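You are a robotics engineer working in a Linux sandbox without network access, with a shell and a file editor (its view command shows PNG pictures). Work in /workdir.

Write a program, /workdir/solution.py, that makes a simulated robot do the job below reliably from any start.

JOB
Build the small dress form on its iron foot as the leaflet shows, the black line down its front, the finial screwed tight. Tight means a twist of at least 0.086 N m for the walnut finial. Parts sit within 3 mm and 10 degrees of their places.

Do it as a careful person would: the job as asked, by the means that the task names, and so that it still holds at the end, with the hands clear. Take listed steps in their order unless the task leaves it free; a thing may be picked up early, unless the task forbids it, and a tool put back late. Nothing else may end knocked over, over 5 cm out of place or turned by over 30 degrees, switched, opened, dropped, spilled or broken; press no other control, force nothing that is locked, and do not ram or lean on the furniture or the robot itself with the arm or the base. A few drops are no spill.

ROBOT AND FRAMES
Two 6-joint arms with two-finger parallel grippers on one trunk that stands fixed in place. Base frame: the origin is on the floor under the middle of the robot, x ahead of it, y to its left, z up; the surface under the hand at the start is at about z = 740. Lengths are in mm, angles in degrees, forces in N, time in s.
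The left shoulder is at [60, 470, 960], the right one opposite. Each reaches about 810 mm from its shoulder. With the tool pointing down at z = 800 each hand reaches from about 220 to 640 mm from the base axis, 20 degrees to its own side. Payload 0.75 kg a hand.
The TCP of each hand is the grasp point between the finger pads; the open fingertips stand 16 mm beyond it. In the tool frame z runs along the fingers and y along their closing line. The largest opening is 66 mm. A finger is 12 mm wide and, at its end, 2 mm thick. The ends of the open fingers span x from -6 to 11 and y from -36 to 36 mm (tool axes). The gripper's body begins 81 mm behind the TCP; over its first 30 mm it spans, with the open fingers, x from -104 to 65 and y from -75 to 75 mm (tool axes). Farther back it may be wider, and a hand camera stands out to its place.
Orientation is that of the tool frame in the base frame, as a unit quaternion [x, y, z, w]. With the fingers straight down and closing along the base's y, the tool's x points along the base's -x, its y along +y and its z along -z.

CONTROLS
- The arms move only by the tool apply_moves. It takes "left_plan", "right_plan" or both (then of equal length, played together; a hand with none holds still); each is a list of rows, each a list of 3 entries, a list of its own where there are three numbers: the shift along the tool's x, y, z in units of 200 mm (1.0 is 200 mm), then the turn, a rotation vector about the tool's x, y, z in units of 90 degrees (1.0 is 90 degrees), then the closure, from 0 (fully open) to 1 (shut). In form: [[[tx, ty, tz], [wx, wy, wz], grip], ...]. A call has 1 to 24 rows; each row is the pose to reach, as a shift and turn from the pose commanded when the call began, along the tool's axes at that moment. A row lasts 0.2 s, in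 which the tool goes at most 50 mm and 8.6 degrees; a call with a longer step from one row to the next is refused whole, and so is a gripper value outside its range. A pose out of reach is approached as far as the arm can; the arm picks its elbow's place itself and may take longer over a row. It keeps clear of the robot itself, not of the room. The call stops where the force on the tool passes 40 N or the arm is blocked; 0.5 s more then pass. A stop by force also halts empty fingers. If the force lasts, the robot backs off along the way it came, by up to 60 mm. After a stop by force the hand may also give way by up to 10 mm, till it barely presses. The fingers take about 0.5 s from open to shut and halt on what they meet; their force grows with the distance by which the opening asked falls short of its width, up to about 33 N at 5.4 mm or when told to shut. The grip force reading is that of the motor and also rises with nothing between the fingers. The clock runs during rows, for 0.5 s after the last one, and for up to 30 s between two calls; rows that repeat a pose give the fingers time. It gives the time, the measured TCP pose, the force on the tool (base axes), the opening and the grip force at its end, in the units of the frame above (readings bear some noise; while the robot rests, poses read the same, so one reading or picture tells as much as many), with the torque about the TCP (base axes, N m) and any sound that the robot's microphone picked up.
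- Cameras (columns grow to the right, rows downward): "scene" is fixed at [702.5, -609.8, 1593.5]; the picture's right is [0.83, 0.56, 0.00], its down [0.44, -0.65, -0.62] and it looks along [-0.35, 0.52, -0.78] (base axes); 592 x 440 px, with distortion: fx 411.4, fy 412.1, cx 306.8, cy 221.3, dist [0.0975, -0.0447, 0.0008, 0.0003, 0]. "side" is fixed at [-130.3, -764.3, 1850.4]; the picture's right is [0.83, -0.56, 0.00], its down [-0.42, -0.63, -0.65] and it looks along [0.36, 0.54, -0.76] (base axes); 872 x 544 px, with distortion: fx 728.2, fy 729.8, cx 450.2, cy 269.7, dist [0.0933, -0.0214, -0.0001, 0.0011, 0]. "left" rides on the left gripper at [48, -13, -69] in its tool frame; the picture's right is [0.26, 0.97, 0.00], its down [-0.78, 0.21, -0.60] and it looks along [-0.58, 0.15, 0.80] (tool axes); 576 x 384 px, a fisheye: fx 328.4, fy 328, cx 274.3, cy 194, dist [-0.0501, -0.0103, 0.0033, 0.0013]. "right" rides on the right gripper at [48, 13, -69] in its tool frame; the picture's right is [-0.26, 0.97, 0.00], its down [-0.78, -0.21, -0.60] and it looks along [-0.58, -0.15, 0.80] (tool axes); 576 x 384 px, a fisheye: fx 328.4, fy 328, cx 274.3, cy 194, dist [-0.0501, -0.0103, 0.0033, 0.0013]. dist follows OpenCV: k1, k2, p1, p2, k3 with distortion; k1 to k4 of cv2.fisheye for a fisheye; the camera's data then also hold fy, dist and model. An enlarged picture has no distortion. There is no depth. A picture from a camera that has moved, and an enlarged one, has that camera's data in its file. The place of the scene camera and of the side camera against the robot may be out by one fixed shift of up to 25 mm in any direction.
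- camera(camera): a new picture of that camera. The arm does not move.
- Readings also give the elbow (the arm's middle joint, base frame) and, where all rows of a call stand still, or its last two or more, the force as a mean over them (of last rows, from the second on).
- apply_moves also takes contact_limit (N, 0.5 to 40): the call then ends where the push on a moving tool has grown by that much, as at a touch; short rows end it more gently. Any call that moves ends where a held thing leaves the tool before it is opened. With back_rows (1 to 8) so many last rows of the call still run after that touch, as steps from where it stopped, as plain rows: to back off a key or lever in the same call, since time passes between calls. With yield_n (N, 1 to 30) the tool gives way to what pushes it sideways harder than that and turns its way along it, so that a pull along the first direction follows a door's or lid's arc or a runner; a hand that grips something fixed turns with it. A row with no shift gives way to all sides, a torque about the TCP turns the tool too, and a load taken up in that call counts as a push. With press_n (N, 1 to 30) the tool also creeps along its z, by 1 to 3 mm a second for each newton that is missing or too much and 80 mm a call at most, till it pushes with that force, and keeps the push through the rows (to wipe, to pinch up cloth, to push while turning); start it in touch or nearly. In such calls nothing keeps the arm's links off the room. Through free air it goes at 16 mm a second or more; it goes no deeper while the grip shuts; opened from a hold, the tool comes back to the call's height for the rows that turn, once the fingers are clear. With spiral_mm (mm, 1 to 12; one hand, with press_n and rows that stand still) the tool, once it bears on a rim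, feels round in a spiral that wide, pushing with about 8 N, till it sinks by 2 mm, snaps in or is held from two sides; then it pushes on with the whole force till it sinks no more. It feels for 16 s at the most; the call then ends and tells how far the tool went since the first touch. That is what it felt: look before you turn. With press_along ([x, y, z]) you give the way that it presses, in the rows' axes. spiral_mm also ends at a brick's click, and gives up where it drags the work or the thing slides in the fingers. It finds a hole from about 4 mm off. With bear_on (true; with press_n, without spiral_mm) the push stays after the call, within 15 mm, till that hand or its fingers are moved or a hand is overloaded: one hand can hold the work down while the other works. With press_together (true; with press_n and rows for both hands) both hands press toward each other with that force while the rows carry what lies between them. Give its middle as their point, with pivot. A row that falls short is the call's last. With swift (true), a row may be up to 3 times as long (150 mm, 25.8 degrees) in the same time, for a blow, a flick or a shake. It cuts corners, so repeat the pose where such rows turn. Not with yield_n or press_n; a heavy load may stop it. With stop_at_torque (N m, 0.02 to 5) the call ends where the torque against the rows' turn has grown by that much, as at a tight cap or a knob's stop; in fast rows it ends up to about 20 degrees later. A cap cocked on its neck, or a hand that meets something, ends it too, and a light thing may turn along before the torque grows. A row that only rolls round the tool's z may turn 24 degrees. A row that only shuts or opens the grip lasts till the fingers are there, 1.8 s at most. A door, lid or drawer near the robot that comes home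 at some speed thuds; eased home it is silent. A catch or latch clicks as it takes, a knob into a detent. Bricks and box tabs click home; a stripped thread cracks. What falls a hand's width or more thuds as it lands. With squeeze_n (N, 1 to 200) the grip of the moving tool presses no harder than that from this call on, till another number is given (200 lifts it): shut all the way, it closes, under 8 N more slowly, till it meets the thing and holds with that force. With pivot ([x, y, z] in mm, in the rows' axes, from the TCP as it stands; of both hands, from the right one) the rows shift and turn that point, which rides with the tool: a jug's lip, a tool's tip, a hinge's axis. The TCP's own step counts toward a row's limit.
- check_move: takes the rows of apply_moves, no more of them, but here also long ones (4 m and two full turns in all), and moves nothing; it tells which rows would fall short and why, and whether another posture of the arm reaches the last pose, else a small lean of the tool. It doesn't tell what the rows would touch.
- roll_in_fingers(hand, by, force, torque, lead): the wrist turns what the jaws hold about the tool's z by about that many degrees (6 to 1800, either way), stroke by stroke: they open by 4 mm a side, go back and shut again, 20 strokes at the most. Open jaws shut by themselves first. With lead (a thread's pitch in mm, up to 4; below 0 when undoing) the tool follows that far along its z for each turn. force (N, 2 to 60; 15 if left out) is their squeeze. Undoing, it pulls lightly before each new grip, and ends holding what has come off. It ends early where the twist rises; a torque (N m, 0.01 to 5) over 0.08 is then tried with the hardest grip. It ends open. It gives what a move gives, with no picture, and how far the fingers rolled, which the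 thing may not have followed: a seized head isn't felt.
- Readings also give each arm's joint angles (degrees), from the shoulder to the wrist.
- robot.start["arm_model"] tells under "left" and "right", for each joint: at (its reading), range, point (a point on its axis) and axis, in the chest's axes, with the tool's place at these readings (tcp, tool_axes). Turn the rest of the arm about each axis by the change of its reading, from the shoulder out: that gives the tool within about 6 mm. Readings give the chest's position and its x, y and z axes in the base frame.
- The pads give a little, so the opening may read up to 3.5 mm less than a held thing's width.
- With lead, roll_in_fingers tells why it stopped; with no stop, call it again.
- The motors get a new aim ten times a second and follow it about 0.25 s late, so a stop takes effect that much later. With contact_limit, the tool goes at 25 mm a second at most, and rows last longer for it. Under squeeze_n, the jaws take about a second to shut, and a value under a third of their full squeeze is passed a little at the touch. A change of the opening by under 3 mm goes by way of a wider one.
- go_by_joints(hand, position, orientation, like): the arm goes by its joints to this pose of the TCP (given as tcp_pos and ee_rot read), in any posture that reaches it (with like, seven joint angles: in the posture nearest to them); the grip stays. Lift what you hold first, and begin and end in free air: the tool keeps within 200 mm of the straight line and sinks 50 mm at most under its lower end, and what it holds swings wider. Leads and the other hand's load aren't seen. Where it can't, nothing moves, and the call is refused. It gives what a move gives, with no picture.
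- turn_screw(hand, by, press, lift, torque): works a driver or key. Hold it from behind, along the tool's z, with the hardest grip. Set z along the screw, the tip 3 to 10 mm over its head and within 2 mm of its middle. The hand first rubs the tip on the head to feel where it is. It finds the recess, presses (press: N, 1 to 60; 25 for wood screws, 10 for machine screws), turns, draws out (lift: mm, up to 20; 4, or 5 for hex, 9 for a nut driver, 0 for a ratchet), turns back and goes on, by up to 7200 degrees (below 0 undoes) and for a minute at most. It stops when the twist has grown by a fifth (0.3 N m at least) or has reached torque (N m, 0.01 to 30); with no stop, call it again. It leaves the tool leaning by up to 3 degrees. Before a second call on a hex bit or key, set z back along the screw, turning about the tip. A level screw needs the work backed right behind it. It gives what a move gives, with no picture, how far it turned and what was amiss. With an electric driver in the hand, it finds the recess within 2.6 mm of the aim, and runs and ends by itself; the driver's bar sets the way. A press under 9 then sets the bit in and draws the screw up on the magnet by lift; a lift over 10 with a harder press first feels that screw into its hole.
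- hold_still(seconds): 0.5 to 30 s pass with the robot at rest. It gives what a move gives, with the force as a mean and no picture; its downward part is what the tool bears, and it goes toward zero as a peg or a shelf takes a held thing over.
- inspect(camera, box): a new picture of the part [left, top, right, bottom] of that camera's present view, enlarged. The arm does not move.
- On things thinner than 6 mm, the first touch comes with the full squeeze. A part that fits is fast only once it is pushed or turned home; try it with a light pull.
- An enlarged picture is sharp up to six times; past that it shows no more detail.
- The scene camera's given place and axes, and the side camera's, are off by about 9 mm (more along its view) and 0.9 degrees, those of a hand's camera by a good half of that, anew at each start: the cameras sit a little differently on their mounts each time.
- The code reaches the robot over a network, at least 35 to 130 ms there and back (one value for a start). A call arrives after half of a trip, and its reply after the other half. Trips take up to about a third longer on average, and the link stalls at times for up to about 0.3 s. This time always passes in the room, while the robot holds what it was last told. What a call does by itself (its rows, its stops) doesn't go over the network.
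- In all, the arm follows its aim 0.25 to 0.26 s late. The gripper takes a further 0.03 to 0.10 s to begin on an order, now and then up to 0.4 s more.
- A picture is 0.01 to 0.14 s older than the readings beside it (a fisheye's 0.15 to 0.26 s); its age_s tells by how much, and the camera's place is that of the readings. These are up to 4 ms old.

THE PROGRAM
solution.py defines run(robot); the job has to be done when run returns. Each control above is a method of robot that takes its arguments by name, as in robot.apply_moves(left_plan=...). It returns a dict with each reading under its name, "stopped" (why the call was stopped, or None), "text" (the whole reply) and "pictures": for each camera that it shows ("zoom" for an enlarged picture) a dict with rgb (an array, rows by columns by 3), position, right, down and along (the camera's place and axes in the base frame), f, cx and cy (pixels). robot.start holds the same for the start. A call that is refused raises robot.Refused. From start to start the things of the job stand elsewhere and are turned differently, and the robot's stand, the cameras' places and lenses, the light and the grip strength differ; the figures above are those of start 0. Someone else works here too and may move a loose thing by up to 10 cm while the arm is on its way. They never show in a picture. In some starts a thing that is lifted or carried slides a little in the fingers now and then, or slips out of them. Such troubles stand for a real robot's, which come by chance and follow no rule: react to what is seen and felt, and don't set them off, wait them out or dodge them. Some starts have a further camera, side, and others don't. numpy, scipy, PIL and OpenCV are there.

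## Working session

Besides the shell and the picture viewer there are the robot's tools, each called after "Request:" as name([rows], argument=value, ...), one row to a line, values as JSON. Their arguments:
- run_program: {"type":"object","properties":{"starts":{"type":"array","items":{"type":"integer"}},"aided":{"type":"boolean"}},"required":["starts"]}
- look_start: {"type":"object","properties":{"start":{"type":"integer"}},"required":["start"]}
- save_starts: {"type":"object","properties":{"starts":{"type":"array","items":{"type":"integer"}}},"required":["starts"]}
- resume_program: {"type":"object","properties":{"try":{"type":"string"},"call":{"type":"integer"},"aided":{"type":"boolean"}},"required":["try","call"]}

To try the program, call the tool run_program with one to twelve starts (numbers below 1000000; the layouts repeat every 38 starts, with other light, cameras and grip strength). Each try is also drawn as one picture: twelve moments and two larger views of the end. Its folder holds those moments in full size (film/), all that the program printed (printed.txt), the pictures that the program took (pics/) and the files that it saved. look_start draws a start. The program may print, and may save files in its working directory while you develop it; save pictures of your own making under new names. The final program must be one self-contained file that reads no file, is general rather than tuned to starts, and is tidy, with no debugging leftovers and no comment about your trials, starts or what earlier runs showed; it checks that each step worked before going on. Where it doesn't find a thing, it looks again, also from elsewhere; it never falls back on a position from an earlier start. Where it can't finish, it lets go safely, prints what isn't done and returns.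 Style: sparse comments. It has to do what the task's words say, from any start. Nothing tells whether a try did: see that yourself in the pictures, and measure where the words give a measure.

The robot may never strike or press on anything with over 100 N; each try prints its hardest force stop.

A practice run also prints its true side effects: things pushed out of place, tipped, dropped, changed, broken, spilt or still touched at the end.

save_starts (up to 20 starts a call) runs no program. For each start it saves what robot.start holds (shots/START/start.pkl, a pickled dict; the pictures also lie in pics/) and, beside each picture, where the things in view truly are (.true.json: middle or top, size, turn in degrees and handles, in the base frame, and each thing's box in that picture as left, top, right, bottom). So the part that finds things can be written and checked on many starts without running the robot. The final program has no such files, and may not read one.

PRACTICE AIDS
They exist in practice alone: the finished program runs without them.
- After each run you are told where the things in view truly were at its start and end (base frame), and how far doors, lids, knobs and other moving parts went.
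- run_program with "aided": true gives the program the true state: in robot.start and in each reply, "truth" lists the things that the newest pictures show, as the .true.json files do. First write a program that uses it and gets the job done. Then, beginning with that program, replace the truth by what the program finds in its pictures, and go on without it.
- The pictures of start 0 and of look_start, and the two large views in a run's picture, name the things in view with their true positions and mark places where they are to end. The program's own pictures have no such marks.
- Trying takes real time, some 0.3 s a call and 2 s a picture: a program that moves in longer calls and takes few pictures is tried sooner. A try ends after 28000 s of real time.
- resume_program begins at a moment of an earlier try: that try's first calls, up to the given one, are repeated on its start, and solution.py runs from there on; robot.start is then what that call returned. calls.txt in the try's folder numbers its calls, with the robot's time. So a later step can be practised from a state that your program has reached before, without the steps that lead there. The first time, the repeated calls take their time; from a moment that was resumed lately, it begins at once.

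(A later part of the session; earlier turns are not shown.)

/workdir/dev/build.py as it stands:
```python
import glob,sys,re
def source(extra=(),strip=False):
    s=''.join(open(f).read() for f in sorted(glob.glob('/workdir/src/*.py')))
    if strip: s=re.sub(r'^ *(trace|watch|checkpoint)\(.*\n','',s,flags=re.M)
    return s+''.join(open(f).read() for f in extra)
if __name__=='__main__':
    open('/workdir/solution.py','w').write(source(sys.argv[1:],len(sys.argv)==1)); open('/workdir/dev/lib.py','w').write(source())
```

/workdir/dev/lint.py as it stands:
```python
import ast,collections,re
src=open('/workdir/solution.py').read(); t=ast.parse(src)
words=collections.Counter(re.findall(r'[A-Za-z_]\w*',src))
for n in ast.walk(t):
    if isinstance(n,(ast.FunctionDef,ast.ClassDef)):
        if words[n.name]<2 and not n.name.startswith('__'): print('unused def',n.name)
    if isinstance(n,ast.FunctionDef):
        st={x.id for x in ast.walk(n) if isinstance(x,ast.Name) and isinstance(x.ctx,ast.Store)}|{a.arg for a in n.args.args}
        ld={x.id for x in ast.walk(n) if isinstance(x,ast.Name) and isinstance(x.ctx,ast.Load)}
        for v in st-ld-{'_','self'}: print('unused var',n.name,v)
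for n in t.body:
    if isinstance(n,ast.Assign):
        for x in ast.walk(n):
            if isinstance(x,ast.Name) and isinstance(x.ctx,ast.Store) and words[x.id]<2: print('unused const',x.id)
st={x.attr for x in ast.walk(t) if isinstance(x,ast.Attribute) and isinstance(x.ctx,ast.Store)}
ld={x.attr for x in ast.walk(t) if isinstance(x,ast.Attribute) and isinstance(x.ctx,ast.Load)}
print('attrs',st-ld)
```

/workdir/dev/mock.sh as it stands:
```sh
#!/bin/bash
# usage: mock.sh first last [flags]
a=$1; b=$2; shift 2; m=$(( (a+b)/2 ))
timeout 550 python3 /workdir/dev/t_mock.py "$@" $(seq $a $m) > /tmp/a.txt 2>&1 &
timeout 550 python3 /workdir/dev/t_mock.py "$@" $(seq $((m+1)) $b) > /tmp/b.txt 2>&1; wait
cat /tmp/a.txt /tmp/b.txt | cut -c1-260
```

```bash
cd /workdir && cat src/e_bench.py
```

```text
# ---------------------------------------------------------------- what is where

FOUND, SURE = 0.52, 0.68
JOINT_DOUBT = [1, 0.7, 0.7, 2.5, 2, 5]


class Bench:
    """The known places of things, and the sightings from which the arms and their cameras are calibrated."""

    def __init__(self, arms):
        self.arms = arms
        self.kit, self.board, self.leaflet = make_kit(), make_board(), make_leaflet()
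        self.table = 740.0
        self.trails, self.old_trails = {}, []

    def standing(self, *without):
        return [(part, part.pose) for part in self.kit if part.pose is not None and part not in without]

    def missing(self):
        return [part for part in self.kit if part.pose is None]

    def blockers(self, view, centre, radius, *without):
        """The known parts that may hide a ball of space."""
        ray = centre - view.eye
        return [(part.solids[0], T, 1.0) for part, T in self.standing(*without)
                if (part.centre - view.eye) @ ray > 0 and view.eye[2] > T[2, 3] + part.top
                and norm(np.cross(part.centre - view.eye, unit(ray))) < radius + part.radius]

    def on_board(self, points):
        """How far inside the board's edge points lie."""
        return (BOARD[:2] - np.abs(apply(inv(self.board.pose), points)[..., :2])).min(-1)

    def from_brink(self, points):
        """How far points lie from the table's near edge, which is just past the board's."""
        return apply(inv(self.board.pose), points)[..., 0] + BOARD[0] + 25

    def rested(self, view, part, fit):
        """A fitted pose, moved along the line of sight until it rests on the board or on the table."""
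        T = fit.pose
        centre = apply(T, part.middle)
        inside = self.on_board(centre) if self.board.pose is not None else 20
        if tilt_of(T) < (12 if inside > 8 else 4):
            T = placed(levelled(T), part.middle, centre)
            inside += 8
        level = self.table + BOARD[2] * (inside > 2)
        ray = unit(centre - view.eye)
        fit.afloat = (level - apply(T, part.corners)[:, 2].min()) / ray[2]
        doubt = depth_doubt(view, part, fit)
        if abs(fit.afloat) > 4 * doubt + 1:
            return fit.pose
        return moved(T, ray * fit.afloat / (1 + (1.3 / doubt) ** 2))

    def note(self, view, part, fit):
        """Takes a fit as the place of a loose part."""
        T = self.rested(view, part, fit)
        if part.pose is None or norm(gap(part.pose, T)[0]) > 8:
            self.forget(part)
        part.pose = T
        self.log(view, part, fit)

    def log(self, view, part, fit):
        if view.camera.arm:
            seen = apply(inv(view.pose), apply(fit.pose, part.middle))
            self.trails.setdefault(part, []).append((view.camera, view.motors, seen, depth_doubt(view, part, fit)))

    def forget(self, part):
        if part in self.trails:
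            self.old_trails.append((self.trails.pop(part), self.known_height(part)))
        part.pose = None

    def known_height(self, part):
        flat = part.pose is not None and tilt_of(part.pose) < 1 and part.pose[2, 3] < self.table + 22
        if flat and (self.board.pose is None or self.on_board(part.centre) > 8):
            return BOARD[2] + part.middle[2]
        return None

    def calibrate(self):
        """Joint offsets, camera mounts and table height that make all sightings of each thing agree."""
        knobs = [(arm, values, i) for arm in self.arms for values in (arm.offset, arm.camera.error) for i in range(6)]
        prior = 1 / np.square(sum((JOINT_DOUBT + arm.camera.doubt for arm in self.arms), []) + [3.0])
        trails = self.old_trails + [(trail, self.known_height(part)) for part, trail in self.trails.items()]
        for tolerance in (40, 15, 6, 3, 2.5):
            errors = np.array([values[i] for _, values, i in knobs] + [self.table - 740])
            H = np.diag(prior / (1 + prior * errors ** 2 / 4))
            g, cache = -H @ errors, {}
            for trail, height in trails:
                terms = []
                for camera, motors, seen, depth in trail:
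                    if id(motors) not in cache:
                        cache[id(motors)] = camera_rates(camera, motors, knobs)
                    C, rates = cache[id(motors)]
                    ray = C[:3, :3] @ unit(seen)
                    spread = np.eye(3) * (0.3 + 0.0015 * norm(seen)) ** 2 + np.outer(ray, ray) * depth ** 2
                    terms.append((apply(C, seen), (rates @ np.r_[seen, 1]).T, np.linalg.inv(spread)))
                if height:
                    rates = np.zeros((3, len(prior)))
                    rates[2, -1] = 1
                    terms.append((UP * (self.table + height), rates, np.diag([0, 0, 4.0])))
                places, rates, weights = map(np.array, zip(*terms))
                W = weights
                for _ in range(4):
                    miss = places - np.linalg.solve(W.sum(0), np.einsum("nij,nj->i", W, places))
                    off = np.einsum("ni,nij,nj->n", miss, weights, miss)
                    used, W = W, weights / (1 + off / tolerance ** 2)[:, None, None]
                rates = rates - np.linalg.solve(used.sum(0), (used @ rates).sum(0))
                H += np.einsum("nia,nib->ab", rates, used @ rates)
                g -= np.einsum("ni,nia->a", miss, used @ rates)
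            step = np.linalg.solve(H, g)
            for (_, values, i), change in zip(knobs, step):
                values[i] += change
            self.table += step[-1]
        for arm in self.arms:
            arm.aim = arm.joints

    def spot(self, view, part, guesses, radius, doubt=(6, 6, 6, 5, 5, 10), blockers=(), needed=FOUND):
        """The best fit of a part within a distance of guesses that share their middle, or None."""
        if view is None:
            return None
        centre = apply(guesses[0], part.middle)
        sight = unit(view.eye - centre)
        normal = UP if sight[2] > 0.5 else sight
        extent = radius + 1.1 * part.radius / (sight @ normal) + 4
        blockers = [*blockers, *self.blockers(view, centre, extent, part)]
        grain = max(1.4 * view.grain(centre), extent / 90, part.radius / 45)
        chart = Chart(view, levelled(pose(centre), normal), extent, grain)
        slides = [chart.slide(part, T, radius) for T in guesses]
        fit = best([best_fit(view, chart, part, slides, doubt, blockers),
                    Fit(view, part, guesses[0], doubt, blockers, 2)])
        shifts = [sight * nearer for nearer in (0, 3, -3, 7, -7)] + [*chart.pose[:3, :2].T, *-chart.pose[:3, :2].T]
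        for _ in range(2):
            if view.shaded and doubt[2] > 1 and 0.2 < fit.quality < 0.8:
                fit = best([fit] + [Fit(view, part, moved(fit.pose, shift), doubt, blockers, 1.5) for shift in shifts])
        return fit if fit.quality > needed else None

    def scan(self, view, parts, beyond=60, tumbled=False):
        """Searches a whole view, up to a distance beyond the board, for loose parts: a list of (part, fit)."""
        level = self.table + BOARD[2]
        cell = np.clip(0.11 * (view.eye[2] - level), 20, 50)
        cells = np.array([(x, y, level) for x in np.arange(200 + cell, 850, 2 * cell)
                          for y in np.arange(-900, 900, 2 * cell)])
        cells = cells[view.clear(cells[:, None] + rectangle(14, -cell, cell, -cell, cell) * [0.6, 0.6, 1]).any(1)]
        cells = cells[self.in_range(cells, beyond, cell)]
        if not len(cells) or not parts:
            return []
        centre, radius = (cells.min(0) + cells.max(0)) / 2 + UP * 14, np.ptp(cells, axis=0).max() / 2 + cell + 75
        sheet = [] if self.leaflet.pose is None else [(self.leaflet.solids[0], self.leaflet.pose, 5.0)]
        chart = Chart(view, pose(centre), radius, max(1.3, radius / 250), sheet + self.blockers(view, centre, radius))
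        columns, rows = chart.pixel(cells + UP * 14).astype(int).T
        found = []
        for part in parts:
            attitudes = part.attitudes(tumbled)
            hinted = cells[chart.hints(part, cell + 0.4 * part.radius)[rows, columns]]
            scores = [max(chart.slide(part, moved(T, c), cell + 2)[0] for T in attitudes[::2]) for c in hinted]
            for k in np.argsort(scores)[::-1][:3]:
                if scores[k] > max(0.15, 0.7 * max(scores)):
                    slides = [chart.slide(part, moved(T, hinted[k]), cell + 2) for T in attitudes]
                    blockers = sheet + self.blockers(view, hinted[k], 2 * cell + part.radius)
                    fit = best_fit(view, chart, part, slides, (15, 15, 15, 5, 5, 10), blockers)
                    if fit.quality > FOUND + 0.08 * part.round and fit.share > 0.6:
                        found.append((part, fit))
        return [(part, fit) for part, fit in found if self.in_range(fit.pose[:3, 3], beyond)]

    def in_range(self, points, beyond, slack=0):
        if self.board.pose is None:
            return points[..., 0] < 700 + slack
        return (self.on_board(points) > -beyond - slack) & (self.from_brink(points) > -15 - slack)

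    def adopt(self, sightings, slack=3):
        """Gives the parts that have no place yet those free places that, taken together, suit them best."""
        scores, spots, poses = np.zeros((len(self.kit), len(sightings))), [], {}
        for view, part, fit in sightings:
            T = self.rested(view, part, fit)
            centre = apply(T, part.middle)
            score = fit.quality / (1 + (fit.afloat / (depth_doubt(view, part, fit) + slack) / 3) ** 4)
            taken = any(other.distance(apply(inv(U), [[*centre[:2], other.centre[2]]]))[0] < 5
                        for other, U in self.standing() if abs(other.centre[2] - centre[2]) < 40
                        and (other.name != "foot" or part.last_seen is None or across(other.centre, centre) < 22))
            refuted = part.missed_at is not None and across(part.missed_at, centre) < 12
            if part.pose is None and score > FOUND - 0.04 and not taken and not refuted:
                spots.append(centre)
                key = self.kit.index(part), int(np.argmax(across(np.array(spots), centre) < 20 + slack))
                score += 0.3 * (part.radius > 33)
                if score > scores[key]:
                    scores[key], poses[key] = score, T
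        for key in zip(*linear_sum_assignment(scores, maximize=True)):
            if key in poses:
                self.kit[key[0]].pose = poses[key]

    def gather(self, views, wanted, slack):
        sightings = []
        for view in views:
            hits = self.scan(view, wanted)
            sightings += [(view, *hit) for hit in hits]
            self.adopt([(view, part, fit) for part, fit in hits if part.radius > 33 and fit.quality > 0.75], slack)
            wanted = [part for part in wanted if part.pose is None]
        self.adopt(sightings, slack)

    def find_fingertips(self, camera, views):
        """Corrects a hand camera's mount by where it sees its own fingers."""
        tips, mount, needed = make_fingertips(), camera.mount, SURE
        for view in views:
            view.pose, view.blockers = mount, []
            guesses = [pose(unit(view.eye) * nearer) for nearer in sorted(range(-24, 25, 3), key=abs)]
            fit = self.spot(view, tips, guesses, 18, [10] * 3 + [0.4] * 3)
            if fit and fit.quality > needed:
                camera.mount, camera.doubt[:3], needed = inv(fit.pose) @ mount, [0.4] * 3, fit.quality
        trace("tips", needed * 100, *gap(mount, camera.mount))
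        for view in views:
            view.refresh()

    def digest(self, views, fixed):
        """Finds the kit and the board in overlapping views from both hands, and calibrates on them."""
        for arm in self.arms:
            self.find_fingertips(arm.camera, [view for view in views if view.camera is arm.camera])
        self.gather(views, [part for part in self.kit if part.radius > 33], 15)
        self.review(views, 55)
        self.find_board(views)
        self.find_leaflet(fixed)
        self.gather(views, self.missing(), 3)
        self.review(views, 8)

    def review(self, views, radius):
        self.trails, best = {}, {}
        for view in views:
            for part, T in self.standing():
                fit = view.clear(part.centre[None])[0] and self.spot(view, part, [T], radius, (15, 15, 15, 4, 4, 10))
                if fit and fit.share > 0.6:
                    self.log(view, part, fit)
                    if part not in best or fit.quality > best[part][1].quality:
                        best[part] = view, fit, inv(view.pose) @ fit.pose
        self.calibrate()
        for view in views:
            view.refresh()
        for part, (view, fit, seen) in best.items():
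            fit.pose = view.pose @ seen
            part.pose = self.rested(view, part, fit)

    def find_board(self, views):
        places = np.array([part.centre for part, _ in self.standing()])
        frame = pose((*(places.min(0) + places.max(0))[:2] / 2, self.table + BOARD[2]))
        total, count = 0, 0
        for view in views:
            chart = Chart(view, frame, 680, 3.5, faint=0.02)
            total, count = total + np.array(chart.edges) * chart.known, count + chart.known
        chart.edges = (total + 0.05) / (count + 0.25)
        self.board.pose = max((chart.slide(self.board, frame @ spin(yaw), 220) for yaw in np.arange(-20, 20, 0.7)),
                              key=lambda slide: slide[0])[1]
        for doubt in (3, 0.2):
            for view in views:
                fit = Fit(view, self.board, self.board.pose, [doubt, doubt, 1e-3, 1e-4, 1e-4, doubt / 5], reach=5)
                if fit.quality > 0.3:
                    self.board.pose = fit.pose

    def find_leaflet(self, cameras):
        """Trues the fixed cameras on the board. Unseen, the leaflet is taken to stand right at the board's edge."""
        board, leaflet, needed = self.board, self.leaflet, FOUND
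        leaflet.pose = board.pose @ pose((BOARD[0] + 30, 0, -BOARD[2]))
        for camera in cameras:
            view = camera.take(board.centre + UP * 60, 520)
            fit = self.spot(view, board, [board.pose], 40, (20, 20, 20, 1, 1, 1.5))
            if fit:
                camera.mount = board.pose @ inv(fit.pose) @ camera.mount
                view.refresh()
                guess = board.pose @ pose((BOARD[0] + 80, 0, -BOARD[2]))
                chart = Chart(view, pose(apply(guess, leaflet.middle)), 750, 5, faint=0.03)
                slides = [chart.slide(leaflet, guess @ pose((0, y, 0), (0, 0, yaw)), 45)
                          for y in (-135, -45, 45, 135) for yaw in range(-20, 21, 2)]
                for _, T in sorted(slides, key=lambda slide: -slide[0])[:5]:
                    fit = Fit(view, leaflet, T, (30, 30, 2, 0.3, 2, 3), reach=12)
                    if fit.quality > needed:
                        leaflet.pose, needed = levelled(fit.pose), fit.quality


def depth_doubt(view, part, fit):
    return 0.4 + norm(fit.pose[:3, 3] - view.eye) * (0.1 + 0.3 * fit.grain) / part.radius


def camera_rates(camera, motors, knobs):
    """A hand camera's pose, and how it changes with each calibrated value."""
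    C = camera.pose(motors)
    rates = np.zeros((len(knobs) + 1, 3, 4))
    for k, (arm, values, i) in enumerate(knobs):
        if arm is camera.arm:
            values[i] += 0.01
            rates[k] = (camera.pose(motors) - C)[:3] / 0.01
            values[i] -= 0.01
    return C, rates


def best(fits):
    return max(fits, key=lambda fit: fit.quality)


def best_fit(view, chart, part, slides, doubt, blockers):
    """Fits the best few distinct slides, and, if none convinces, the best one leaning each way."""
    starts = []
    for _, T in sorted(slides, key=lambda slide: -slide[0]):
        if len(starts) < 3 and all(norm(gap(T, other)[1]) > 40 for other in starts):
            starts.append(T)
    reach = max(2.5, 2 * chart.step)
    fit = best(Fit(view, part, T, doubt, blockers, reach) for T in starts)
    if 0.2 < fit.quality < SURE and doubt[3] > 2 and part.name != "finial":
        centre = apply(fit.pose, part.middle)
        leans = [placed(moved(T, 0, heading(way) * lean), part.middle, centre)
                 for T in starts[:2] for way in range(0, 360, 45) for lean in (16, 36)]
        leans = sorted((chart.slide(part, T, 8) for T in leans), key=lambda slide: -slide[0])[:3]
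        fit = best([fit] + [Fit(view, part, T, doubt, blockers, reach) for _, T in leans])
    return fit
```

```bash
cd /workdir && cat src/g_job.py | head -520
```

```text
# ---------------------------------------------------------------- the job

SHOULDER, WRIST = np.array([0, 1, 0, 0, 0, 0]), np.array([0, 0, 0, 1, 1, 1])
FINIAL_HOLD, STROKE, TIGHT = (1.0, 0.0, 22.5), (-160, 130), 0.086
KEY_PLAY, ROCKING = 30, (-16, 28, -21, 14, -7, 2)
MOST_STEPS, MOST_SETBACKS, MOST_STROKES = 100, 12, 12


class Job:
    def __init__(self, robot):
        self.robot = robot
        self.arms = [Arm(robot, "left"), Arm(robot, "right")]
        self.fixed = [Camera(robot, name) for name in ("scene", "side") if name in robot.start["pictures"]]
        self.bench = Bench(self.arms)
        self.plan = Planner(self.bench)
        self.kit = self.bench.kit
        self.built, self.made_room = 1, set()
        self.axis = self.thread_end = None
        self.measured = self.centred = self.tight = False

    def go(self, arm, target):
        """Takes an arm to a posture, or its tool to a pose."""
        q = arm.solve(target) if target is not None and target.ndim == 2 else target
        if q is None:
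            raise Trouble(f"a pose is out of the {arm.side} arm's reach")
        arm.travel(self.plan.route(arm, q))

    def park(self, arm):
        if np.abs(arm.aim - PARK)[:3].max() > 10:
            self.go(arm, np.r_[PARK[:5], arm.aim[5].clip(-60, 60)])

    # ------------------------------------------------------------ looking

    def survey(self):
        bench = self.bench
        for arm in self.arms:
            arm.reset(PARK)
        fits = []
        for camera in self.fixed:
            fits = fits or [fit for _, fit in bench.scan(camera.take((450, 0, bench.table), 650), self.kit[:1])]
        middle, views = best(fits).pose[1, 3] if fits else 0, []
        for arm, side in zip(self.arms, (1, -1)):
            for x, y, roll in ((380, 330, -40), (530, 300, 20), (510, 60, 80), (390, 80, 140)):
                point = np.array([x, middle + side * y, bench.table])
                q = self.plan.gaze(arm, point, 390, -side * roll)
                if q is not None:
                    arm.travel([q])
                    views.append(arm.camera.take(point, 235))
            arm.travel([np.r_[PARK[:5], arm.aim[5].clip(-60, 60)]])
        bench.digest(views, self.fixed)
        self.hunt(bench.missing())

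    def hunt(self, parts, near=None):
        """Looks until those parts are found: round the given point, then from every camera all over the board."""
        bench = self.bench
        spots = list(apply(bench.board.pose, [(x, y, 0) for y in (-360, -120, 120, 360) for x in (-110, 110)]))
        looks = [(camera, spot) for camera in (*self.fixed, None) for spot in spots]
        if near is not None:
            looks.sort(key=lambda look: norm(look[1] - near) + 200 * (look[0] is None))
            looks = [(camera, near) for camera in (None, *self.fixed)] + looks
        for camera, spot in looks:
            if all(part.pose is not None for part in parts):
                return
            view = camera.take(spot, 175) if camera else self.hover_view(spot)
            if view:
                hits = bench.scan(view, bench.missing(), 250)
                if near is not None and all(fit.quality < SURE for _, fit in hits):
                    hits += bench.scan(view, parts, 250, tumbled=True)
                sought = bench.missing()
                bench.adopt([(view, *hit) for hit in hits], 3 if near is None else 8)
                for part in sought:
                    if part.pose is not None and tilt_of(part.pose) > 0.1:
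                        self.examine(part)
        for part in parts:
            part.missed_at = None

    def examine(self, part):
        """A second, closer look at a part that does not seem to stand plainly on the board."""
        centre = part.centre
        view = self.hover_view(centre, 200, part.radius + 30)
        guesses = [part.pose] + [placed(T, part.middle, centre) for T in part.attitudes(True)]
        fit = self.bench.spot(view, part, guesses, 25, (10, 10, 15, 8, 8, 10))
        trace("examine", _looked(self, (view, fit), view and view.camera, part, part.pose))
        if fit:
            self.bench.note(view, part, fit)
        elif view:
            self.refute(part)

    def hover_view(self, point, distance=330, radius=180):
        arm = min(self.arms, key=lambda a: norm(a.shoulder - point))
        self.park(self.plan.other(arm))
        q = self.plan.gaze(arm, point, distance, aside=30)
        if q is None:
            return None
        arm.closure = 0.0
        self.go(arm, q)
        return arm.camera.take(point, radius)

    def look_at(self, camera, part, T, radius=14, doubt=(6, 6, 6, 5, 5, 10), blockers=()):
        """A close look at a part that should be near pose T: the view and the fit, if any."""
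        view = camera.take(apply(T, part.middle), part.radius + radius + 4)
        yaws = range(0, 360, 15) if part.keyed and part.round else (0, 12, -12, 180) if part.keyed else (0,)
        return view, self.bench.spot(view, part, [T @ spin(yaw) for yaw in yaws], radius, doubt, blockers)

    def check_load(self, arm):
        """Measures how the held part sits in the fingers."""
        if arm.empty:
            raise Trouble(f"the {arm.load.name} is not in the fingers")
        tilt = 0.1 if arm.load.name == "finial" else 3  # It is too like a ball to show a tilt.
        fit = (self.look_at(arm.camera, arm.load, arm.load_pose, 9, (3, 3, 3, tilt, tilt, 2 * tilt))[1]
               or self.look_at(arm.camera, arm.load, arm.load_pose, 22, [10] * 3 + [3 * tilt] * 3)[1])
        if fit:
            arm.grip = inv(fit.pose) @ arm.tool
        return fit

    # ------------------------------------------------------------ handling

    def close_on(self, arm, part, grip):
        """Looks at a part from just above it, goes down and shuts the fingers on it."""
        self.park(self.plan.other(arm))
        arm.closure = 0.0
        self.go(arm, standoff(arm, part.pose @ grip.pose))
        planned = part.pose
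        view, fit = self.look_at(arm.camera, part, planned)
        if not fit:
            self.refute(part)
            raise Trouble(f"the {part.name} is not where it was")
        self.bench.note(view, part, fit)
        trace("afloat", part.name, fit.afloat)
        if part.round:
            grip.pose = spin(-turn_of(inv(planned) @ part.pose)[2]) @ grip.pose
        tool = part.pose @ grip.pose
        if (norm(gap(planned, part.pose)[0]) > 8 or norm(gap(arm.tool, tool)[1]) > 8) \
                and self.plan.reaches(arm, part.pose, grip, self.bench.standing(part), stretch=True) is None:
            raise Trouble(f"the {part.name} lies differently")
        arm.closure = 1 - grip.opening / OPENING
        arm.glide(backed(tool, 26), 20)
        arm.learn()
        for _ in range(3):
            arm.glide(tool, 9)
            arm.learn()
            if norm(gap(arm.tool, tool)[0] * [1, 1, 1.5]) < 2.2:
                break
        arm.shut()
        arm.aim = arm.joints

    def lose(self, part, near):
        self.bench.forget(part)
        part.last_seen = np.r_[near[:2], self.bench.table]

    def refute(self, part):
        part.missed_at = part.centre
        self.lose(part, part.centre if part.last_seen is None else part.last_seen)

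    def pick(self, arm, part, grip):
        self.close_on(arm, part, grip)
        held = inv(arm.tool) @ part.pose
        arm.load, arm.grip = part, inv(placed(inv(grip.pose), grip.point, apply(held, grip.point) * [1, 0, 1]))
        self.lose(part, part.centre)
        if arm.empty:
            raise Trouble(f"the fingers missed the {part.name}")
        arm.glide(moved(arm.tool, UP * 35 - heading(arm.aim[0]) * 6), 18, 0)

    def put(self, arm, T):
        self.go(arm, moved(T @ arm.grip, UP * 30 - heading(arm.ik(T @ arm.grip)[0]) * 5))
        planned = arm.grip
        self.check_load(arm)
        shift, turn = gap(planned, arm.grip)
        if norm(shift) > 9 or norm(turn) > 10:
            raise Trouble(f"the {arm.load.name} has shifted in the fingers")
        if arm.solve(raised(T, 8) @ arm.grip) is None:
            arm.grip = planned
        arm.glide(raised(T, 8) @ arm.grip)
        arm.learn()
        arm.glide(raised(T, -1.5) @ arm.grip, 5)
        part = arm.load
        self.release(arm, T)
        part.last_seen = None
        if tilt_of(T) > 10:
            self.lose(part, part.centre)

    def release(self, arm, T, clear=STANDOFF):
        part, arm.load = arm.load, None
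        part.pose = T
        arm.open(arm.width + 14)
        arm.aim = arm.joints
        arm.glide(backed(arm.tool, clear), 15, 0)
        arm.open()
        arm.learn()

    def relocate(self, part, for_later=False):
        """Brings a part to where the builder can take it, or else makes room for that."""
        plan, wanted = self.plan, part
        move = plan.relocation(part, for_later) or for_later and plan.relocation(part, False)
        if not move:
            spot, size = (plan.dock, 50) if plan.within_reach(part, self.bench.standing(part)) else (part.centre, 70)
            loose = [p for p in self.kit[self.built:]
                     if p is not part and p.pose is not None and (part, p) not in self.made_room]
            for other in sorted(loose, key=lambda p: across(p.centre, spot)):
                if not move and across(other.centre, spot) < size + other.half.mean():
                    self.made_room.add((wanted, other))
                    part, move = other, plan.relocation(other, True)
        if not move:
            plan.berth = max(plan.berth - 13, 4)
            self.examine(wanted)
            raise Trouble(f"no arm can bring the {wanted.name} within reach")
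        self.carry(part, *move)

    def carry(self, part, arm, grip, T):
        planned = grip.pose
        self.pick(arm, part, grip)
        self.put(arm, T @ planned @ inv(grip.pose))
        if arm.astray:
            arm.reset(arm.joints)

    def slide_foot(self):
        """The foot is too heavy to lift: it is drawn along the board by its boss."""
        foot, plan, arm = self.kit[0], self.plan, self.plan.builder
        grip = plan.hauling_grip()
        self.close_on(arm, foot, grip)
        path = plan.haul(grip)
        self.lose(foot, (foot.centre + plan.site[:3, 3]) / 2)
        arm.follow(path)
        arm.follow([arm.joints])
        arm.load = foot
        self.release(arm, plan.site)
        view, fit = self.look_at(arm.camera, foot, foot.pose, 25)
        if not fit:
            self.lose(foot, foot.last_seen)
            raise Trouble("the foot did not come along")
        self.bench.note(view, foot, fit)

    # ------------------------------------------------------------ joining

    @property
    def top(self):
        return self.kit[self.built - 1]

    def seat(self):
        return raised(self.top.pose, self.top.height)

    def restack(self, T):
        """Sets the poses of the built parts from that of the top one."""
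        upright = levelled(T) if self.top.keyed else self.plan.site
        T = placed(upright, UP * self.top.top, apply(T, UP * self.top.top))
        if self.built == 1 or across(self.axis, T[:3, 3]) > 10:
            self.axis = T[:3, 3]
        for k in reversed(range(self.built)):
            self.kit[k].pose = self.plan.site = T
            T = raised(T, -self.kit[k - 1].height)
        self.measured = True

    def see_top(self, roll=None):
        """The pose of the top part as the builder sees it, from where it is or from above with the wrist so rolled."""
        arm, top = self.plan.builder, self.top
        if roll is not None:
            arm.closure = 0.0
            point = top.pose[:3, 3] + UP * (top.top + 40)
            self.go(arm, hinge("z", bearing(point - arm.shoulder) - roll, point) @ hinge("y", 180))
        _, fit = self.look_at(arm.camera, top, top.pose, 14, (4, 4, 4, 2.5, 2.5, 6))
        return fit.pose if fit and tilt_of(fit.pose) < 20 else None

    def miss_top(self):
        top, self.built = self.top, max(self.built - 1, 1)
        self.lose(top, top.centre)
        raise Trouble(f"the {top.name} is not in its place")

    def measure_stack(self):
        """The first time, two opposite looks also tell just where the camera sits beside the wrist's axis."""
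        arm, top = self.plan.builder, self.top
        self.park(self.plan.other(arm))
        roll = math.copysign(90, arm.aim[5])
        looks = (T for r in (roll, -roll) if (T := self.see_top(r)) is not None)
        seen = list(itertools.islice(looks, 1 if self.centred else 2))
        if not seen:
            self.miss_top()
        half = (apply(seen[0], UP * top.height) - apply(seen[-1], UP * top.height)) * [0.5, 0.5, 0]
        trace("centred", half)
        arm.camera.mount[:3, 3] += half @ arm.tool[:3, :3]
        self.centred |= len(seen) == 2
        self.restack(moved(seen[-1], half))

    def nudge(self, arm, T, height):
        """The turns of shoulder and wrist that bring the held part to a height over pose T. The other joints have
        too much friction for small moves."""
        here, steps = arm.load_pose, np.eye(6)[[1, 3, 4, 5]]
        rates = [np.concatenate(gap(here, arm.fk(arm.joints + step) @ inv(arm.grip)))[[0, 1, 2, 5]] for step in steps]
        miss = np.concatenate(gap(here, raised(T, height)))[[0, 1, 2, 5]]
        return np.linalg.solve(np.transpose(rates), miss).clip(-4, 4) @ steps

    def line_up(self, arm, T, entry):
        """Sets the wrist so that lowering the shoulder alone will bring the held part onto the peg."""
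        arm.relax()
        arm.follow([arm.aim + self.nudge(arm, T, entry) * WRIST], 0)

    def lower(self, arm, T, height, entry=0.0, stir=0.0):
        """Sinks the held part by the shoulder, the wrist aiming it at the axis at the height of entry.
        Stirring works it down the peg's chamfer."""
        turns = self.nudge(arm, T, entry)
        goal = np.where(SHOULDER, arm.joints + self.nudge(arm, T, height), arm.aim)
        goal = np.where(WRIST, arm.joints + turns, goal)
        circles = [goal + WRIST * (self.nudge(arm, moved(T, stir * heading(a), UP * 0.7 * stir * heading(1.5 * a)[1]),
                                              entry) - turns) for a in range(0, 600, 60) if stir]
        arm.follow([*np.linspace(arm.aim, goal, 9 if entry and not stir else 4)[1:], *circles, goal], 0)
        trace("lower", height, stir, *gap(T, arm.load_pose))
        return arm.load_pose[2, 3] - T[2, 3]

    def see_past_load(self, arm, T, radius=3):
        """The fit of the top part near pose T, where it shows beside the held one."""
        return self.look_at(arm.camera, self.top, T, radius, (2, 2, 0.3, 0.3, 0.3, 1),
                            [(arm.load.solids[0], arm.load_pose, 1.0)])[1]

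    def has_caught(self, arm, seat):
        """Lifts the finial a little and sways it: if the thread has taken it, the ring comes along."""
        height = self.lower(arm, seat, arm.load_pose[2, 3] - seat[2, 3] + 7.5, 14)
        side, places = arm.tool[:3, 1], []
        for sway in (-2.5, 2.5):
            self.line_up(arm, moved(seat, side * sway), height)
            if fit := self.see_past_load(arm, raised(self.top.pose, 1), 7):
                places.append(side @ (fit.pose - arm.load_pose / 2)[:3, 3])
        trace("caught?", np.diff(places))
        return len(places) == 2 and places[1] > places[0] + 0.5

    def engage(self, arm):
        """Feels the held part onto the peg or stud, with so little force that a miss does no harm."""
        part, top = arm.load, self.top
        entry = 10 if part.name == "finial" else top.top - top.height
        on_stud = part.name in ("ring", "finial")
        turn = spin(on_stud * (arm.ik(self.seat() @ arm.grip)[5] - arm.aim[5].clip(-90, 90)))
        self.go(arm, raised(self.seat() @ turn, entry + 24) @ arm.grip)
        for dx, dy in ((0, 0), (0, 0), (1.5, 0), (-1.5, 0), (0, 1.5), (0, -1.5)):
            arm.glide(raised(self.seat() @ turn, entry + 12) @ arm.grip, 7)
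            arm.learn()
            if not self.check_load(arm) or tilt_of(arm.load_pose) > 20 \
                    or finger_ends(arm.grip, arm.width)[:, 2].min() < -1.5:
                raise Trouble(f"the {part.name} has shifted in the fingers")
            if part.name == "finial" and (fit := self.see_past_load(arm, top.pose)):
                top.pose = placed(top.pose, UP * top.top, apply(fit.pose, UP * top.top))
            aim = moved(self.seat() @ turn, (dx, dy, 0))
            if arm.solve(aim @ arm.grip) is None:
                raise Trouble(f"the {part.name} cannot be seated as it is held")
            arm.glide(raised(aim, entry + 4) @ arm.grip, 4, 0)
            self.line_up(arm, aim, entry)
            for depth, stir in ((5, 0), (6, 3), (9, 5)):
                if self.lower(arm, aim, entry - depth, entry, stir) < entry - 3:
                    self.check_load(arm)
                    trace("engaged?", *gap(aim, arm.load_pose))
                    if tilt_of(arm.load_pose) > 6:
                        break
                    if arm.load_pose[2, 3] - aim[2, 3] < entry - 2.8:
                        return aim
            watch(self, "missed")
            if part.name == "finial" and self.has_caught(arm, aim):
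                return aim
            arm.glide(raised(arm.tool, 16))
            arm.learn()
        raise Trouble(f"the {part.name} does not go on")

    def press_home(self, arm, seat):
        if arm.load.name == "ring":
            arm.glide(raised(seat, 4) @ arm.grip, 3, 0)
        self.lower(arm, seat, -1)
        height = self.lower(arm, seat, -9)
        if height < -6:
            raise Trouble(f"nothing bears the {arm.load.name}")
        if height > 1.8:
            self.lower(arm, seat, -16, stir=3)
        arm.relax()
        arm.follow([arm.aim], 0)

    def mount(self, part, grip):
        arm = self.plan.builder
        if part.name == "finial":
            grip.pose = placed(grip.pose, FINIAL_HOLD, (0, 0, 0))
        for _ in range(3):
            self.pick(arm, part, grip)
            if part.name == "neck":
                self.find_socket(arm)
            seat = self.engage(arm)
            if part.name == "finial":
                return self.start_thread(arm, seat)
            self.press_home(arm, seat)
            self.built += 1
            self.release(arm, seat, 42)
            T = next((T for roll in (None, 90, -90) if (T := self.see_top(roll)) is not None), None)
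            trace("SEATED", part.name, *(gap(seat, T) if T is not None else ["NOT SEEN"]))
            if T is not None and T[2, 3] - seat[2, 3] < 3.2 and tilt_of(T) < 5:
                return self.restack(T)
            self.built -= 1
            part.pose = T
            if T is None:
                self.lose(part, seat[:3, 3])
                break
        raise Trouble(f"the {part.name} did not stay in its place")

    def find_socket(self, arm):
        """Has the other hand look at the held neck from below, since only its socket tells its front."""
        other, underside = self.plan.other(arm), make_neck_underside()
        self.go(arm, self.plan.display(arm))
        T = arm.load_pose
        for distance in (190, 150, 215):
            self.go(other, self.plan.gaze(other, T[:3, 3], distance, slants=range(140, 110, -6)))
            view = other.camera.take(T[:3, 3], 48)
            fit = self.bench.spot(view, underside, [T @ spin(yaw) for yaw in range(0, 360, 10)], 22,
                                  blockers=[(FINGER, F, 1.0) for F in finger_poses(arm.tool, arm.width)])
            fit = fit and best(Fit(view, underside, fit.pose @ spin(yaw), [2] * 6) for yaw in range(0, 360, 15))
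            trace("socket", _looked(self, (view, fit), other.camera, underside, T))
            if fit and fit.quality > SURE:
                arm.grip = spin(-yaw_of(inv(T) @ fit.pose)) @ arm.grip
                return self.park(other)
        self.park(other)
        raise Trouble("the neck's socket is not to be seen")

    # ------------------------------------------------------------ screwing

    def start_thread(self, arm, seat):
        self.lower(arm, seat, 3, 5)
        arm.relax()
        arm.follow([arm.aim], 0)
        self.built, self.thread_end = self.built + 1, seat[2, 3]
        self.top.pose, arm.load = arm.load_pose, None
        arm.roll(min(120, 160 - arm.command[5]))
        self.screw(arm)

    def regrip(self, arm):
        """Takes the finial with the wrist wound back and its axis on the stud's, since the form tips at a light push.
        Tells how far the finial has yet to go."""
        arm.open(46)
        arm.roll(STROKE[0] - arm.command[5])
        T = self.see_top()
        if T is None:
            raise Trouble("the finial is not between the fingers")
        T = self.top.pose = placed(spin(0), self.top.middle, apply(T, self.top.middle))
        arm.grip = placed(levelled(inv(T) @ arm.tool, -UP), FINIAL_HOLD, (0, 0, 0))
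        for _ in range(2):
            if tilt_of(arm.load_pose) > 1.5 or abs(arm.load_pose[2, 3] - T[2, 3]) > 1.5:
                arm.glide(T @ arm.grip, 8)
                arm.learn()
        self.line_up(arm, T, arm.load_pose[2, 3] - T[2, 3])
        arm.shut()
        if arm.width < 20:
            self.miss_top()
        return T[2, 3] - self.thread_end

    def run_down(self, arm):
        """Turns the finial until it begins to bear. Tells the twist that the wrist's own friction shows."""
        drags = []
        for _ in range(MOST_STROKES):
            pace = 22 if self.regrip(arm) > 1.3 else 5
            for _ in range(3):
                arm.roll(np.ptp(STROKE) / 3, pace, stop_at_torque=0.06)
                trace("twist %.2f" % arm.twist, arm.motors[5], arm.width)
                if arm.astray or len(drags) > 2 and arm.twist > np.median(drags) + 0.08:
                    return np.median(drags) if len(drags) > 2 else 0.04
                drags.append(arm.twist)
        raise Trouble("the finial's thread does not take")

    def see_shoulders(self, arm, expected):
        """How far the shoulders, which the held finial half hides, stand off the foot's axis and turned against it."""
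        foot, shoulder, axis = self.kit[0], self.kit[-4], self.axis
        view = arm.camera.take(shoulder.centre, shoulder.radius + 12)
        guesses = [shoulder.pose @ spin(expected + yaw) for yaw in (0, 6, -6, 12, -12)]
        fit = self.bench.spot(view, shoulder, guesses, 8, (3, 3, 1, 1, 1, 10), needed=0.7 * FOUND)
        trace("shoulders", _looked(self, (view, fit), arm.camera, shoulder, guesses[0]))
        if not fit or abs(more := yaw_of(inv(guesses[0]) @ fit.pose)) > 16:
            return np.zeros(3), expected
        beyond_play = min(expected + more + 1.1 * KEY_PLAY, 0)  # By this much the foot itself has turned.
        shoulder.pose = shoulder.pose @ spin(beyond_play)
        base = self.bench.spot(view, foot, [moved(foot.pose, (axis - foot.centre) * [1, 1, 0])], 12,
                               (5, 5, 0.01, 0.01, 0.01, 5), needed=0.7 * FOUND)
        trace("base", base and base.pose[:2, 3] - axis[:2])
        if base:
            axis = base.pose[:3, 3] if across(base.pose[:3, 3], axis) > 4 else (base.pose[:3, 3] + axis) / 2
        return (apply(fit.pose, shoulder.middle) - axis).clip(-4, 4) * [1, 1, 0], expected + more - beyond_play

    def straighten(self, arm, drag):
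        """Tightening turns every key to the end of its play. Rocking within that play straightens the black line.
        Only the wrist moves, so that the neck is not lifted off its peg."""
        for expected in (-KEY_PLAY, 0, 0, 0):
            shift, turn = self.see_shoulders(arm, expected)
            trace("askew", shift, turn)
            if norm(shift) < 1.3 and abs(turn) < 4:
                return
            arm.roll(1.3 * turn, 4)
            arm.send([arm.command + self.nudge(arm, moved(arm.load_pose, -0.75 * shift), 0) * WRIST])
            for rock in ROCKING:
                arm.roll(rock, 4)
                if arm.twist < -drag - TIGHT:
                    raise Trouble("the finial may have come loose")

    def screw(self, arm):
        drag, twists = self.run_down(arm), [0.0] * 3
        while np.mean(twists[-3:]) < 1.65 * TIGHT and len(twists) < 20:
            arm.roll(2.5)
            twists.append(arm.twist - drag)
        trace("twists", np.array(twists) * 100, drag * 100)
        reached = np.convolve(twists, np.ones(3) / 3).max()
        if reached > TIGHT:
            self.straighten(arm, drag)
        arm.open(46)
        self.free_hand(arm)
        T = self.see_top()
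        trace("final", T is not None and T[:3, 3] - [*self.axis[:2], self.thread_end])
        if T is None or not -4 < T[2, 3] - self.thread_end < 2 or reached < 1.2 * TIGHT:
            raise Trouble("the finial is not tight on the ring")
        self.tight = True

    # ------------------------------------------------------------ the whole

    def step(self):
        plan, foot, part = self.plan, self.kit[0], self.kit[min(self.built, len(self.kit) - 1)]
        if self.bench.leaflet.pose is None:
            self.survey()
        for missing in self.bench.missing():
            if missing in (foot, part) or missing.last_seen is not None:
                self.hunt([missing], missing.last_seen)
            if missing.pose is None and missing in (foot, part):
                raise Trouble(f"the {missing.name} is not to be seen")
```

```bash
cd /workdir && sed -n 520,600p src/g_job.py; cat src/d_arm.py
```

```text
                raise Trouble(f"the {missing.name} is not to be seen")
            missing.last_seen = None
        if plan.site is None:
            plan.choose_site()
        if self.built == 1 and (blocker := plan.in_the_way()):
            self.relocate(blocker, for_later=True)
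        elif plan.foot_astray():
            self.slide_foot()
        elif not self.measured:
            self.measure_stack()
        elif part is self.top:
            self.screw(plan.builder)
        elif grip := plan.mounting_grip(part, part.pose):
            self.mount(part, grip)
        else:
            self.relocate(part)

    def free_hand(self, arm):
        """After a mishap: gets clear, and lays down what the fingers still hold."""
        arm.relax()
        if arm.astray or arm.closure > 0:
            if not arm.load:
                arm.open(arm.width + 14)
            if arm.solve(backed(arm.tool, 45)) is not None:
                with contextlib.suppress(Trouble):
                    arm.glide(backed(arm.tool, 45))
        if arm.load and arm.empty:
            self.lose(arm.load, arm.tool[:3, 3])
            arm.load, arm.astray = None, True
        if arm.astray:
            arm.reset(arm.joints)
        if arm.load:
            grip = Grip(arm.load.middle, 0, 0, arm.width)
            grip.pose = arm.grip
            settings = (self.plan.settings(arm, arm.load, [grip], arm.load_pose, upright=u) for u in (True, False))
            for _, T in itertools.chain(*settings):
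                return self.put(arm, T)
            raise Trouble(f"there is no place for the {arm.load.name}")

    def work(self):
        """Takes step after step, recovering from mishaps, and tells the last one."""
        setbacks, reason, unsettled = [], "too many steps", False
        for _ in range(MOST_STEPS):
            try:
                for arm in self.arms * unsettled:
                    self.free_hand(arm)
                unsettled = False
                if self.tight or setbacks.count(self.built) > MOST_SETBACKS:
                    for arm in self.arms:
                        self.park(arm)
                    break
                checkpoint(self, "step")
                self.step()
            except (Trouble, self.robot.Refused) as trouble:
                trace("TROUBLE", trouble)
                print(f"Setback: {trouble}.")
                setbacks.append(self.built)
                reason, unsettled, self.measured = trouble, True, False
        return reason


def run(robot):
    job = Job(robot)
    reason = job.work()
    if job.tight:
        print("The dress form is built and its finial is tight.")
    else:
        left = [f"the {part.name} is not on" for part in job.kit[job.built:]] or ["the finial is not tight"]
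        print(f"Not done: {', '.join(left)} ({reason}).")


# ---------------------------------------------------------------- arms

CRANK, LINK, HAND, OPENING = 59.6, 300.0, 199.7, 66.0
LOWEST, HIGHEST = np.array([-165, -60, 14, -165, 13, -165]), np.array([165, 68, 160, 165, 121, 165])
PARK, SHOULDER_STOP = np.array([0.0, -25, 108, 0, 97, 0]), 69.4
PLAY, LEARNING = np.array([0.28, 0.7, 0.4, 0.03, 0.02, 0.2]), np.array([0.4, 0.6, 0.5, 0.05, 0.05, 0.1])
PAD = np.array([2.5, 0.0, 9.0])
FINGER = Solid([rectangle(-75, -20, 20, 5, 26), rectangle(-45, -28, 30, 4, 28),
                rectangle(-22, -19, 20, 2.5, 22), rectangle(16, -2.5, 8, 0, 2)])


class Trouble(Exception):
    """A step did not work out."""


def finger_poses(tool, width):
    return [tool @ np.diag([1, side, 1, 1]) @ pose((0, width / 2, 0)) for side in (1, -1)]


def finger_ends(tool, width):
    return np.concatenate([apply(T, FINGER.points[-4:]) for T in finger_poses(tool, width)])


def hinge(axis, angle, shift=(0, 0, 0)):
    c, s = math.cos(math.radians(angle)), math.sin(math.radians(angle))
    x, y, z = shift
    if axis == "y":
        return np.array([[c, 0, s, x], [0, 1, 0, y], [-s, 0, c, z], [0, 0, 0, 1]])
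    return np.array([[c, -s, 0, x], [s, c, 0, y], [0, 0, 1, z], [0, 0, 0, 1]])


class Arm:
    """Works in true joint angles: what the motors read, plus offsets that the pictures give."""

    def __init__(self, robot, side):
        self.robot, self.side, self.mirror = robot, side, 1 if side == "right" else -1
        self.shoulder = np.add(robot.start["chest position"], robot.start["arm_model"][side]["point"][1])
        self.offset, self.sag, self.trend = np.zeros(6), np.zeros(6), np.zeros(6)
        self.closure, self.load, self.grip, self.astray = 0.0, None, None, False
        self.read(robot.start)
        self.command = self.aim = self.motors
        self.camera = Camera(robot, side, self)

    def fk(self, q):
        return (hinge("z", q[0], self.shoulder) @ hinge("y", q[1]) @ hinge("y", q[2], (CRANK, 0, LINK))
                @ hinge("z", q[3], (0, 0, LINK)) @ hinge("y", q[4]) @ hinge("z", q[5], (0, 0, HAND)))

    def ik(self, T):
        x, y, z = T[:3, 3] - HAND * T[:3, 2] - self.shoulder
        upper, crank = math.hypot(CRANK, LINK), math.degrees(math.atan2(CRANK, LINK))
        d = min(max(math.hypot(x, y, z), 20), upper + LINK - 1e-6)
        swing, lean = math.degrees(math.atan2(y, x)), math.degrees(math.atan2(math.hypot(x, y), z))
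        first = lean - math.degrees(math.acos((upper ** 2 + d * d - LINK ** 2) / (2 * upper * d))) - crank
        second = lean + math.degrees(math.acos((LINK ** 2 + d * d - upper ** 2) / (2 * LINK * d)))
        M = (hinge("z", swing) @ hinge("y", second)).T @ T
        wrist = math.atan2(M[1, 2], M[0, 2]), math.acos(max(-1, min(1, M[2, 2]))), math.atan2(M[2, 1], -M[2, 0])
        return np.array([swing, first, second - first, *map(math.degrees, wrist)])

    def solve(self, T, spare=0, stretch=False):
        """The posture for a pose, or None. At a stretch, the shoulder nears its stop and the wrist straightens."""
        q, spare = self.ik(T), spare * np.array([1, 0.25, 0.8, 1, 0.5, 1])
        low, high = LOWEST + spare, HIGHEST - spare
        if stretch:
            high[1], low[4] = SHOULDER_STOP, 7
        return q if ((q > low) & (q < high)).all() else None

    @property
    def joints(self):
        return self.motors + self.offset

    @property
    def tool(self):
        return self.fk(self.joints)

    @property
    def load_pose(self):
        return self.tool @ inv(self.grip)

    @property
    def empty(self):
        return self.width < 1.5

    def read(self, reply):
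        *axis, w = reply[self.side + "_ee_rot"]
        turn = unit(axis) * 2 * math.degrees(math.atan2(norm(axis), w))
        self.motors = self.ik(pose(reply[self.side + "_tcp_pos"], turn))
        self.width, self.twist = reply[self.side + "_width"], reply[self.side + "_wrist_torque"][2]
        return reply

    def reset(self, q):
        """Goes to a posture by the robot's own path, after which the commanded pose is known exactly."""
        T = self.fk(q - self.offset)
        turn = np.radians(turn_of(T))
        self.read(self.robot.go_by_joints(
            hand=self.side, position=T[:3, 3].tolist(),
            orientation=[*(unit(turn) * math.sin(norm(turn) / 2)).tolist(), math.cos(norm(turn) / 2)],
            like=np.insert((q - self.offset) * [self.mirror, 1, 1, self.mirror, 1, self.mirror], 2, 0).tolist()))
        self.command, self.aim, self.astray = q - self.offset, q, False

    def send(self, commands, **options):
        """Plays motor commands, one a row, or more where the step is too long for one."""
        path = []
        for a, b in zip([self.command, *commands], commands):
            shift, turn = gap(self.fk(a), self.fk(b))
            most = 8.2 if np.abs(a - b)[:5].max() > 1e-6 else 23
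            path += list(np.linspace(a, b, int(max(norm(shift) / 47, norm(turn) / most)) + 2)[1:])
        for first in range(0, len(path), 24):
            start, width = inv(self.fk(self.command)), self.width
            steps = [start @ self.fk(q) for q in path[first:first + 24]]
            rows = [[(T[:3, 3] / 200).tolist(), (turn_of(T) / 90).tolist(), self.closure] for T in steps]
            reply = self.read(self.robot.apply_moves(**{self.side + "_plan": rows}, **options))
            self.command = path[first + len(rows) - 1]
            self.astray |= self.command[1] > SHOULDER_STOP - 0.5
            if slid := self.load and not self.empty and self.width < width - 6:
                self.grip = placed(self.grip, PAD, UP * self.load.top)
            if reply["stopped"] or norm(gap(self.fk(self.command), self.fk(self.motors))[0]) > 45:
                self.command, self.aim, self.astray = self.motors, self.joints, True
                if "torque grew" in (reply["stopped"] or ""):
                    break
                raise Trouble(f"a move {reply['stopped'] or 'fell short of its aim'}")
            if slid:
                raise Trouble(f"the {self.load.name} has slid in the fingers")
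        return reply

    def roll(self, by, pace=22.0, **options):
        """Turns the last joint alone, by `pace` degrees a row."""
        path = np.linspace(self.command, self.command + [0, 0, 0, 0, 0, by], int(abs(by) / pace) + 2)[1:]
        for stretch in np.array_split(path, int(abs(by) / 155) + 1):
            self.send(stretch, **options)
        self.aim = self.joints

    def follow(self, path, rest=1):
        """Plays postures, one a row, leading each joint by its friction."""
        commands = []
        for q in path:
            self.trend = np.clip(self.trend + (q - self.aim) / 0.1, -1, 1)
            self.aim = q
            commands.append(q - self.offset + self.sag + PLAY * self.trend)
        self.send(commands + commands[-1:] * rest)

    def travel(self, stations):
        """Sweeps through postures in free air, gently at both ends."""
        stations = [self.aim, *stations]
        dense = np.concatenate([np.linspace(a, b, 25) for a, b in zip(stations, stations[1:])])
        poses = [self.fk(q) for q in dense]
        steps = [max(norm(s) / 40, norm(t) / 7.2) + 1e-6 for s, t in map(gap, poses, poses[1:])]
        run = np.r_[0, np.cumsum(np.maximum(steps, np.abs(np.diff(dense, axis=0))[:, :3].max(1) / 7.2))]
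        calls = math.ceil(run[-1] / 21)
        rows = np.arange(math.ceil(run[-1] / calls + 1))
        pace = np.minimum(np.minimum(rows, rows[::-1]) + 0.5, 1)
        for k in range(calls):
            at = (k + np.cumsum(pace) / pace.sum()) * run[-1] / calls
            self.follow(np.transpose([np.interp(at, run, column) for column in dense.T]), 2 * (k == calls - 1))
        self.learn()

    def learn(self):
        self.sag = (self.sag + LEARNING * (self.aim - self.joints)).clip(-2, 2)
        self.aim = self.joints

    def relax(self):
        """From the next row on, no joint strains against its friction, so that none slips by itself."""
        self.aim, self.trend = self.joints, np.zeros(6)

    def glide(self, T, step=12.0, rest=1):
        """Moves the tool along a straight line."""
        start = self.fk(self.aim)
        shift, turn = gap(start, T)
        n = math.ceil(max(norm(shift) / step, norm(turn) / 6, 0.5))
        path = [self.ik(moved(start, shift * k / n, turn * k / n)) for k in range(1, n + 1)]
        for first in range(0, n, 22):
            self.follow(path[first:first + 22], rest)

    def open(self, width=OPENING):
        self.closure = max(0.0, 1 - width / OPENING)
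        self.send([self.command])

    def shut(self):
        self.open(0)
```

```bash
cd /workdir && python3 dev/build.py dev/hooks.py && time dev/mock.sh 0 9 | tail -30; python3 dev/lint.py
```

```text
0 built 13 True t 666 
1 built 13 True t 698 
2 built 13 True t 748 
3 built 13 True t 700 
Setback: the ring has shifted in the fingers.
4 built 13 True t 744 the ring has shifted in the fingers
5 built 13 True t 774 
6 built 13 True t 685 
7 built 13 True t 781 
Setback: the column has shifted in the fingers.
8 built 13 True t 741 the column has shifted in the fingers
Setback: the neck has shifted in the fingers.
9 built 13 True t 757 the neck has shifted in the fingers
unused var _surveyed r
unused var _scanned tumbled
unused def restore
unused var edges_from eye
unused def persistent_id
attrs {'persistent_load'}
real	0m35.793s
user	1m8.801s
sys	0m0.130s
```

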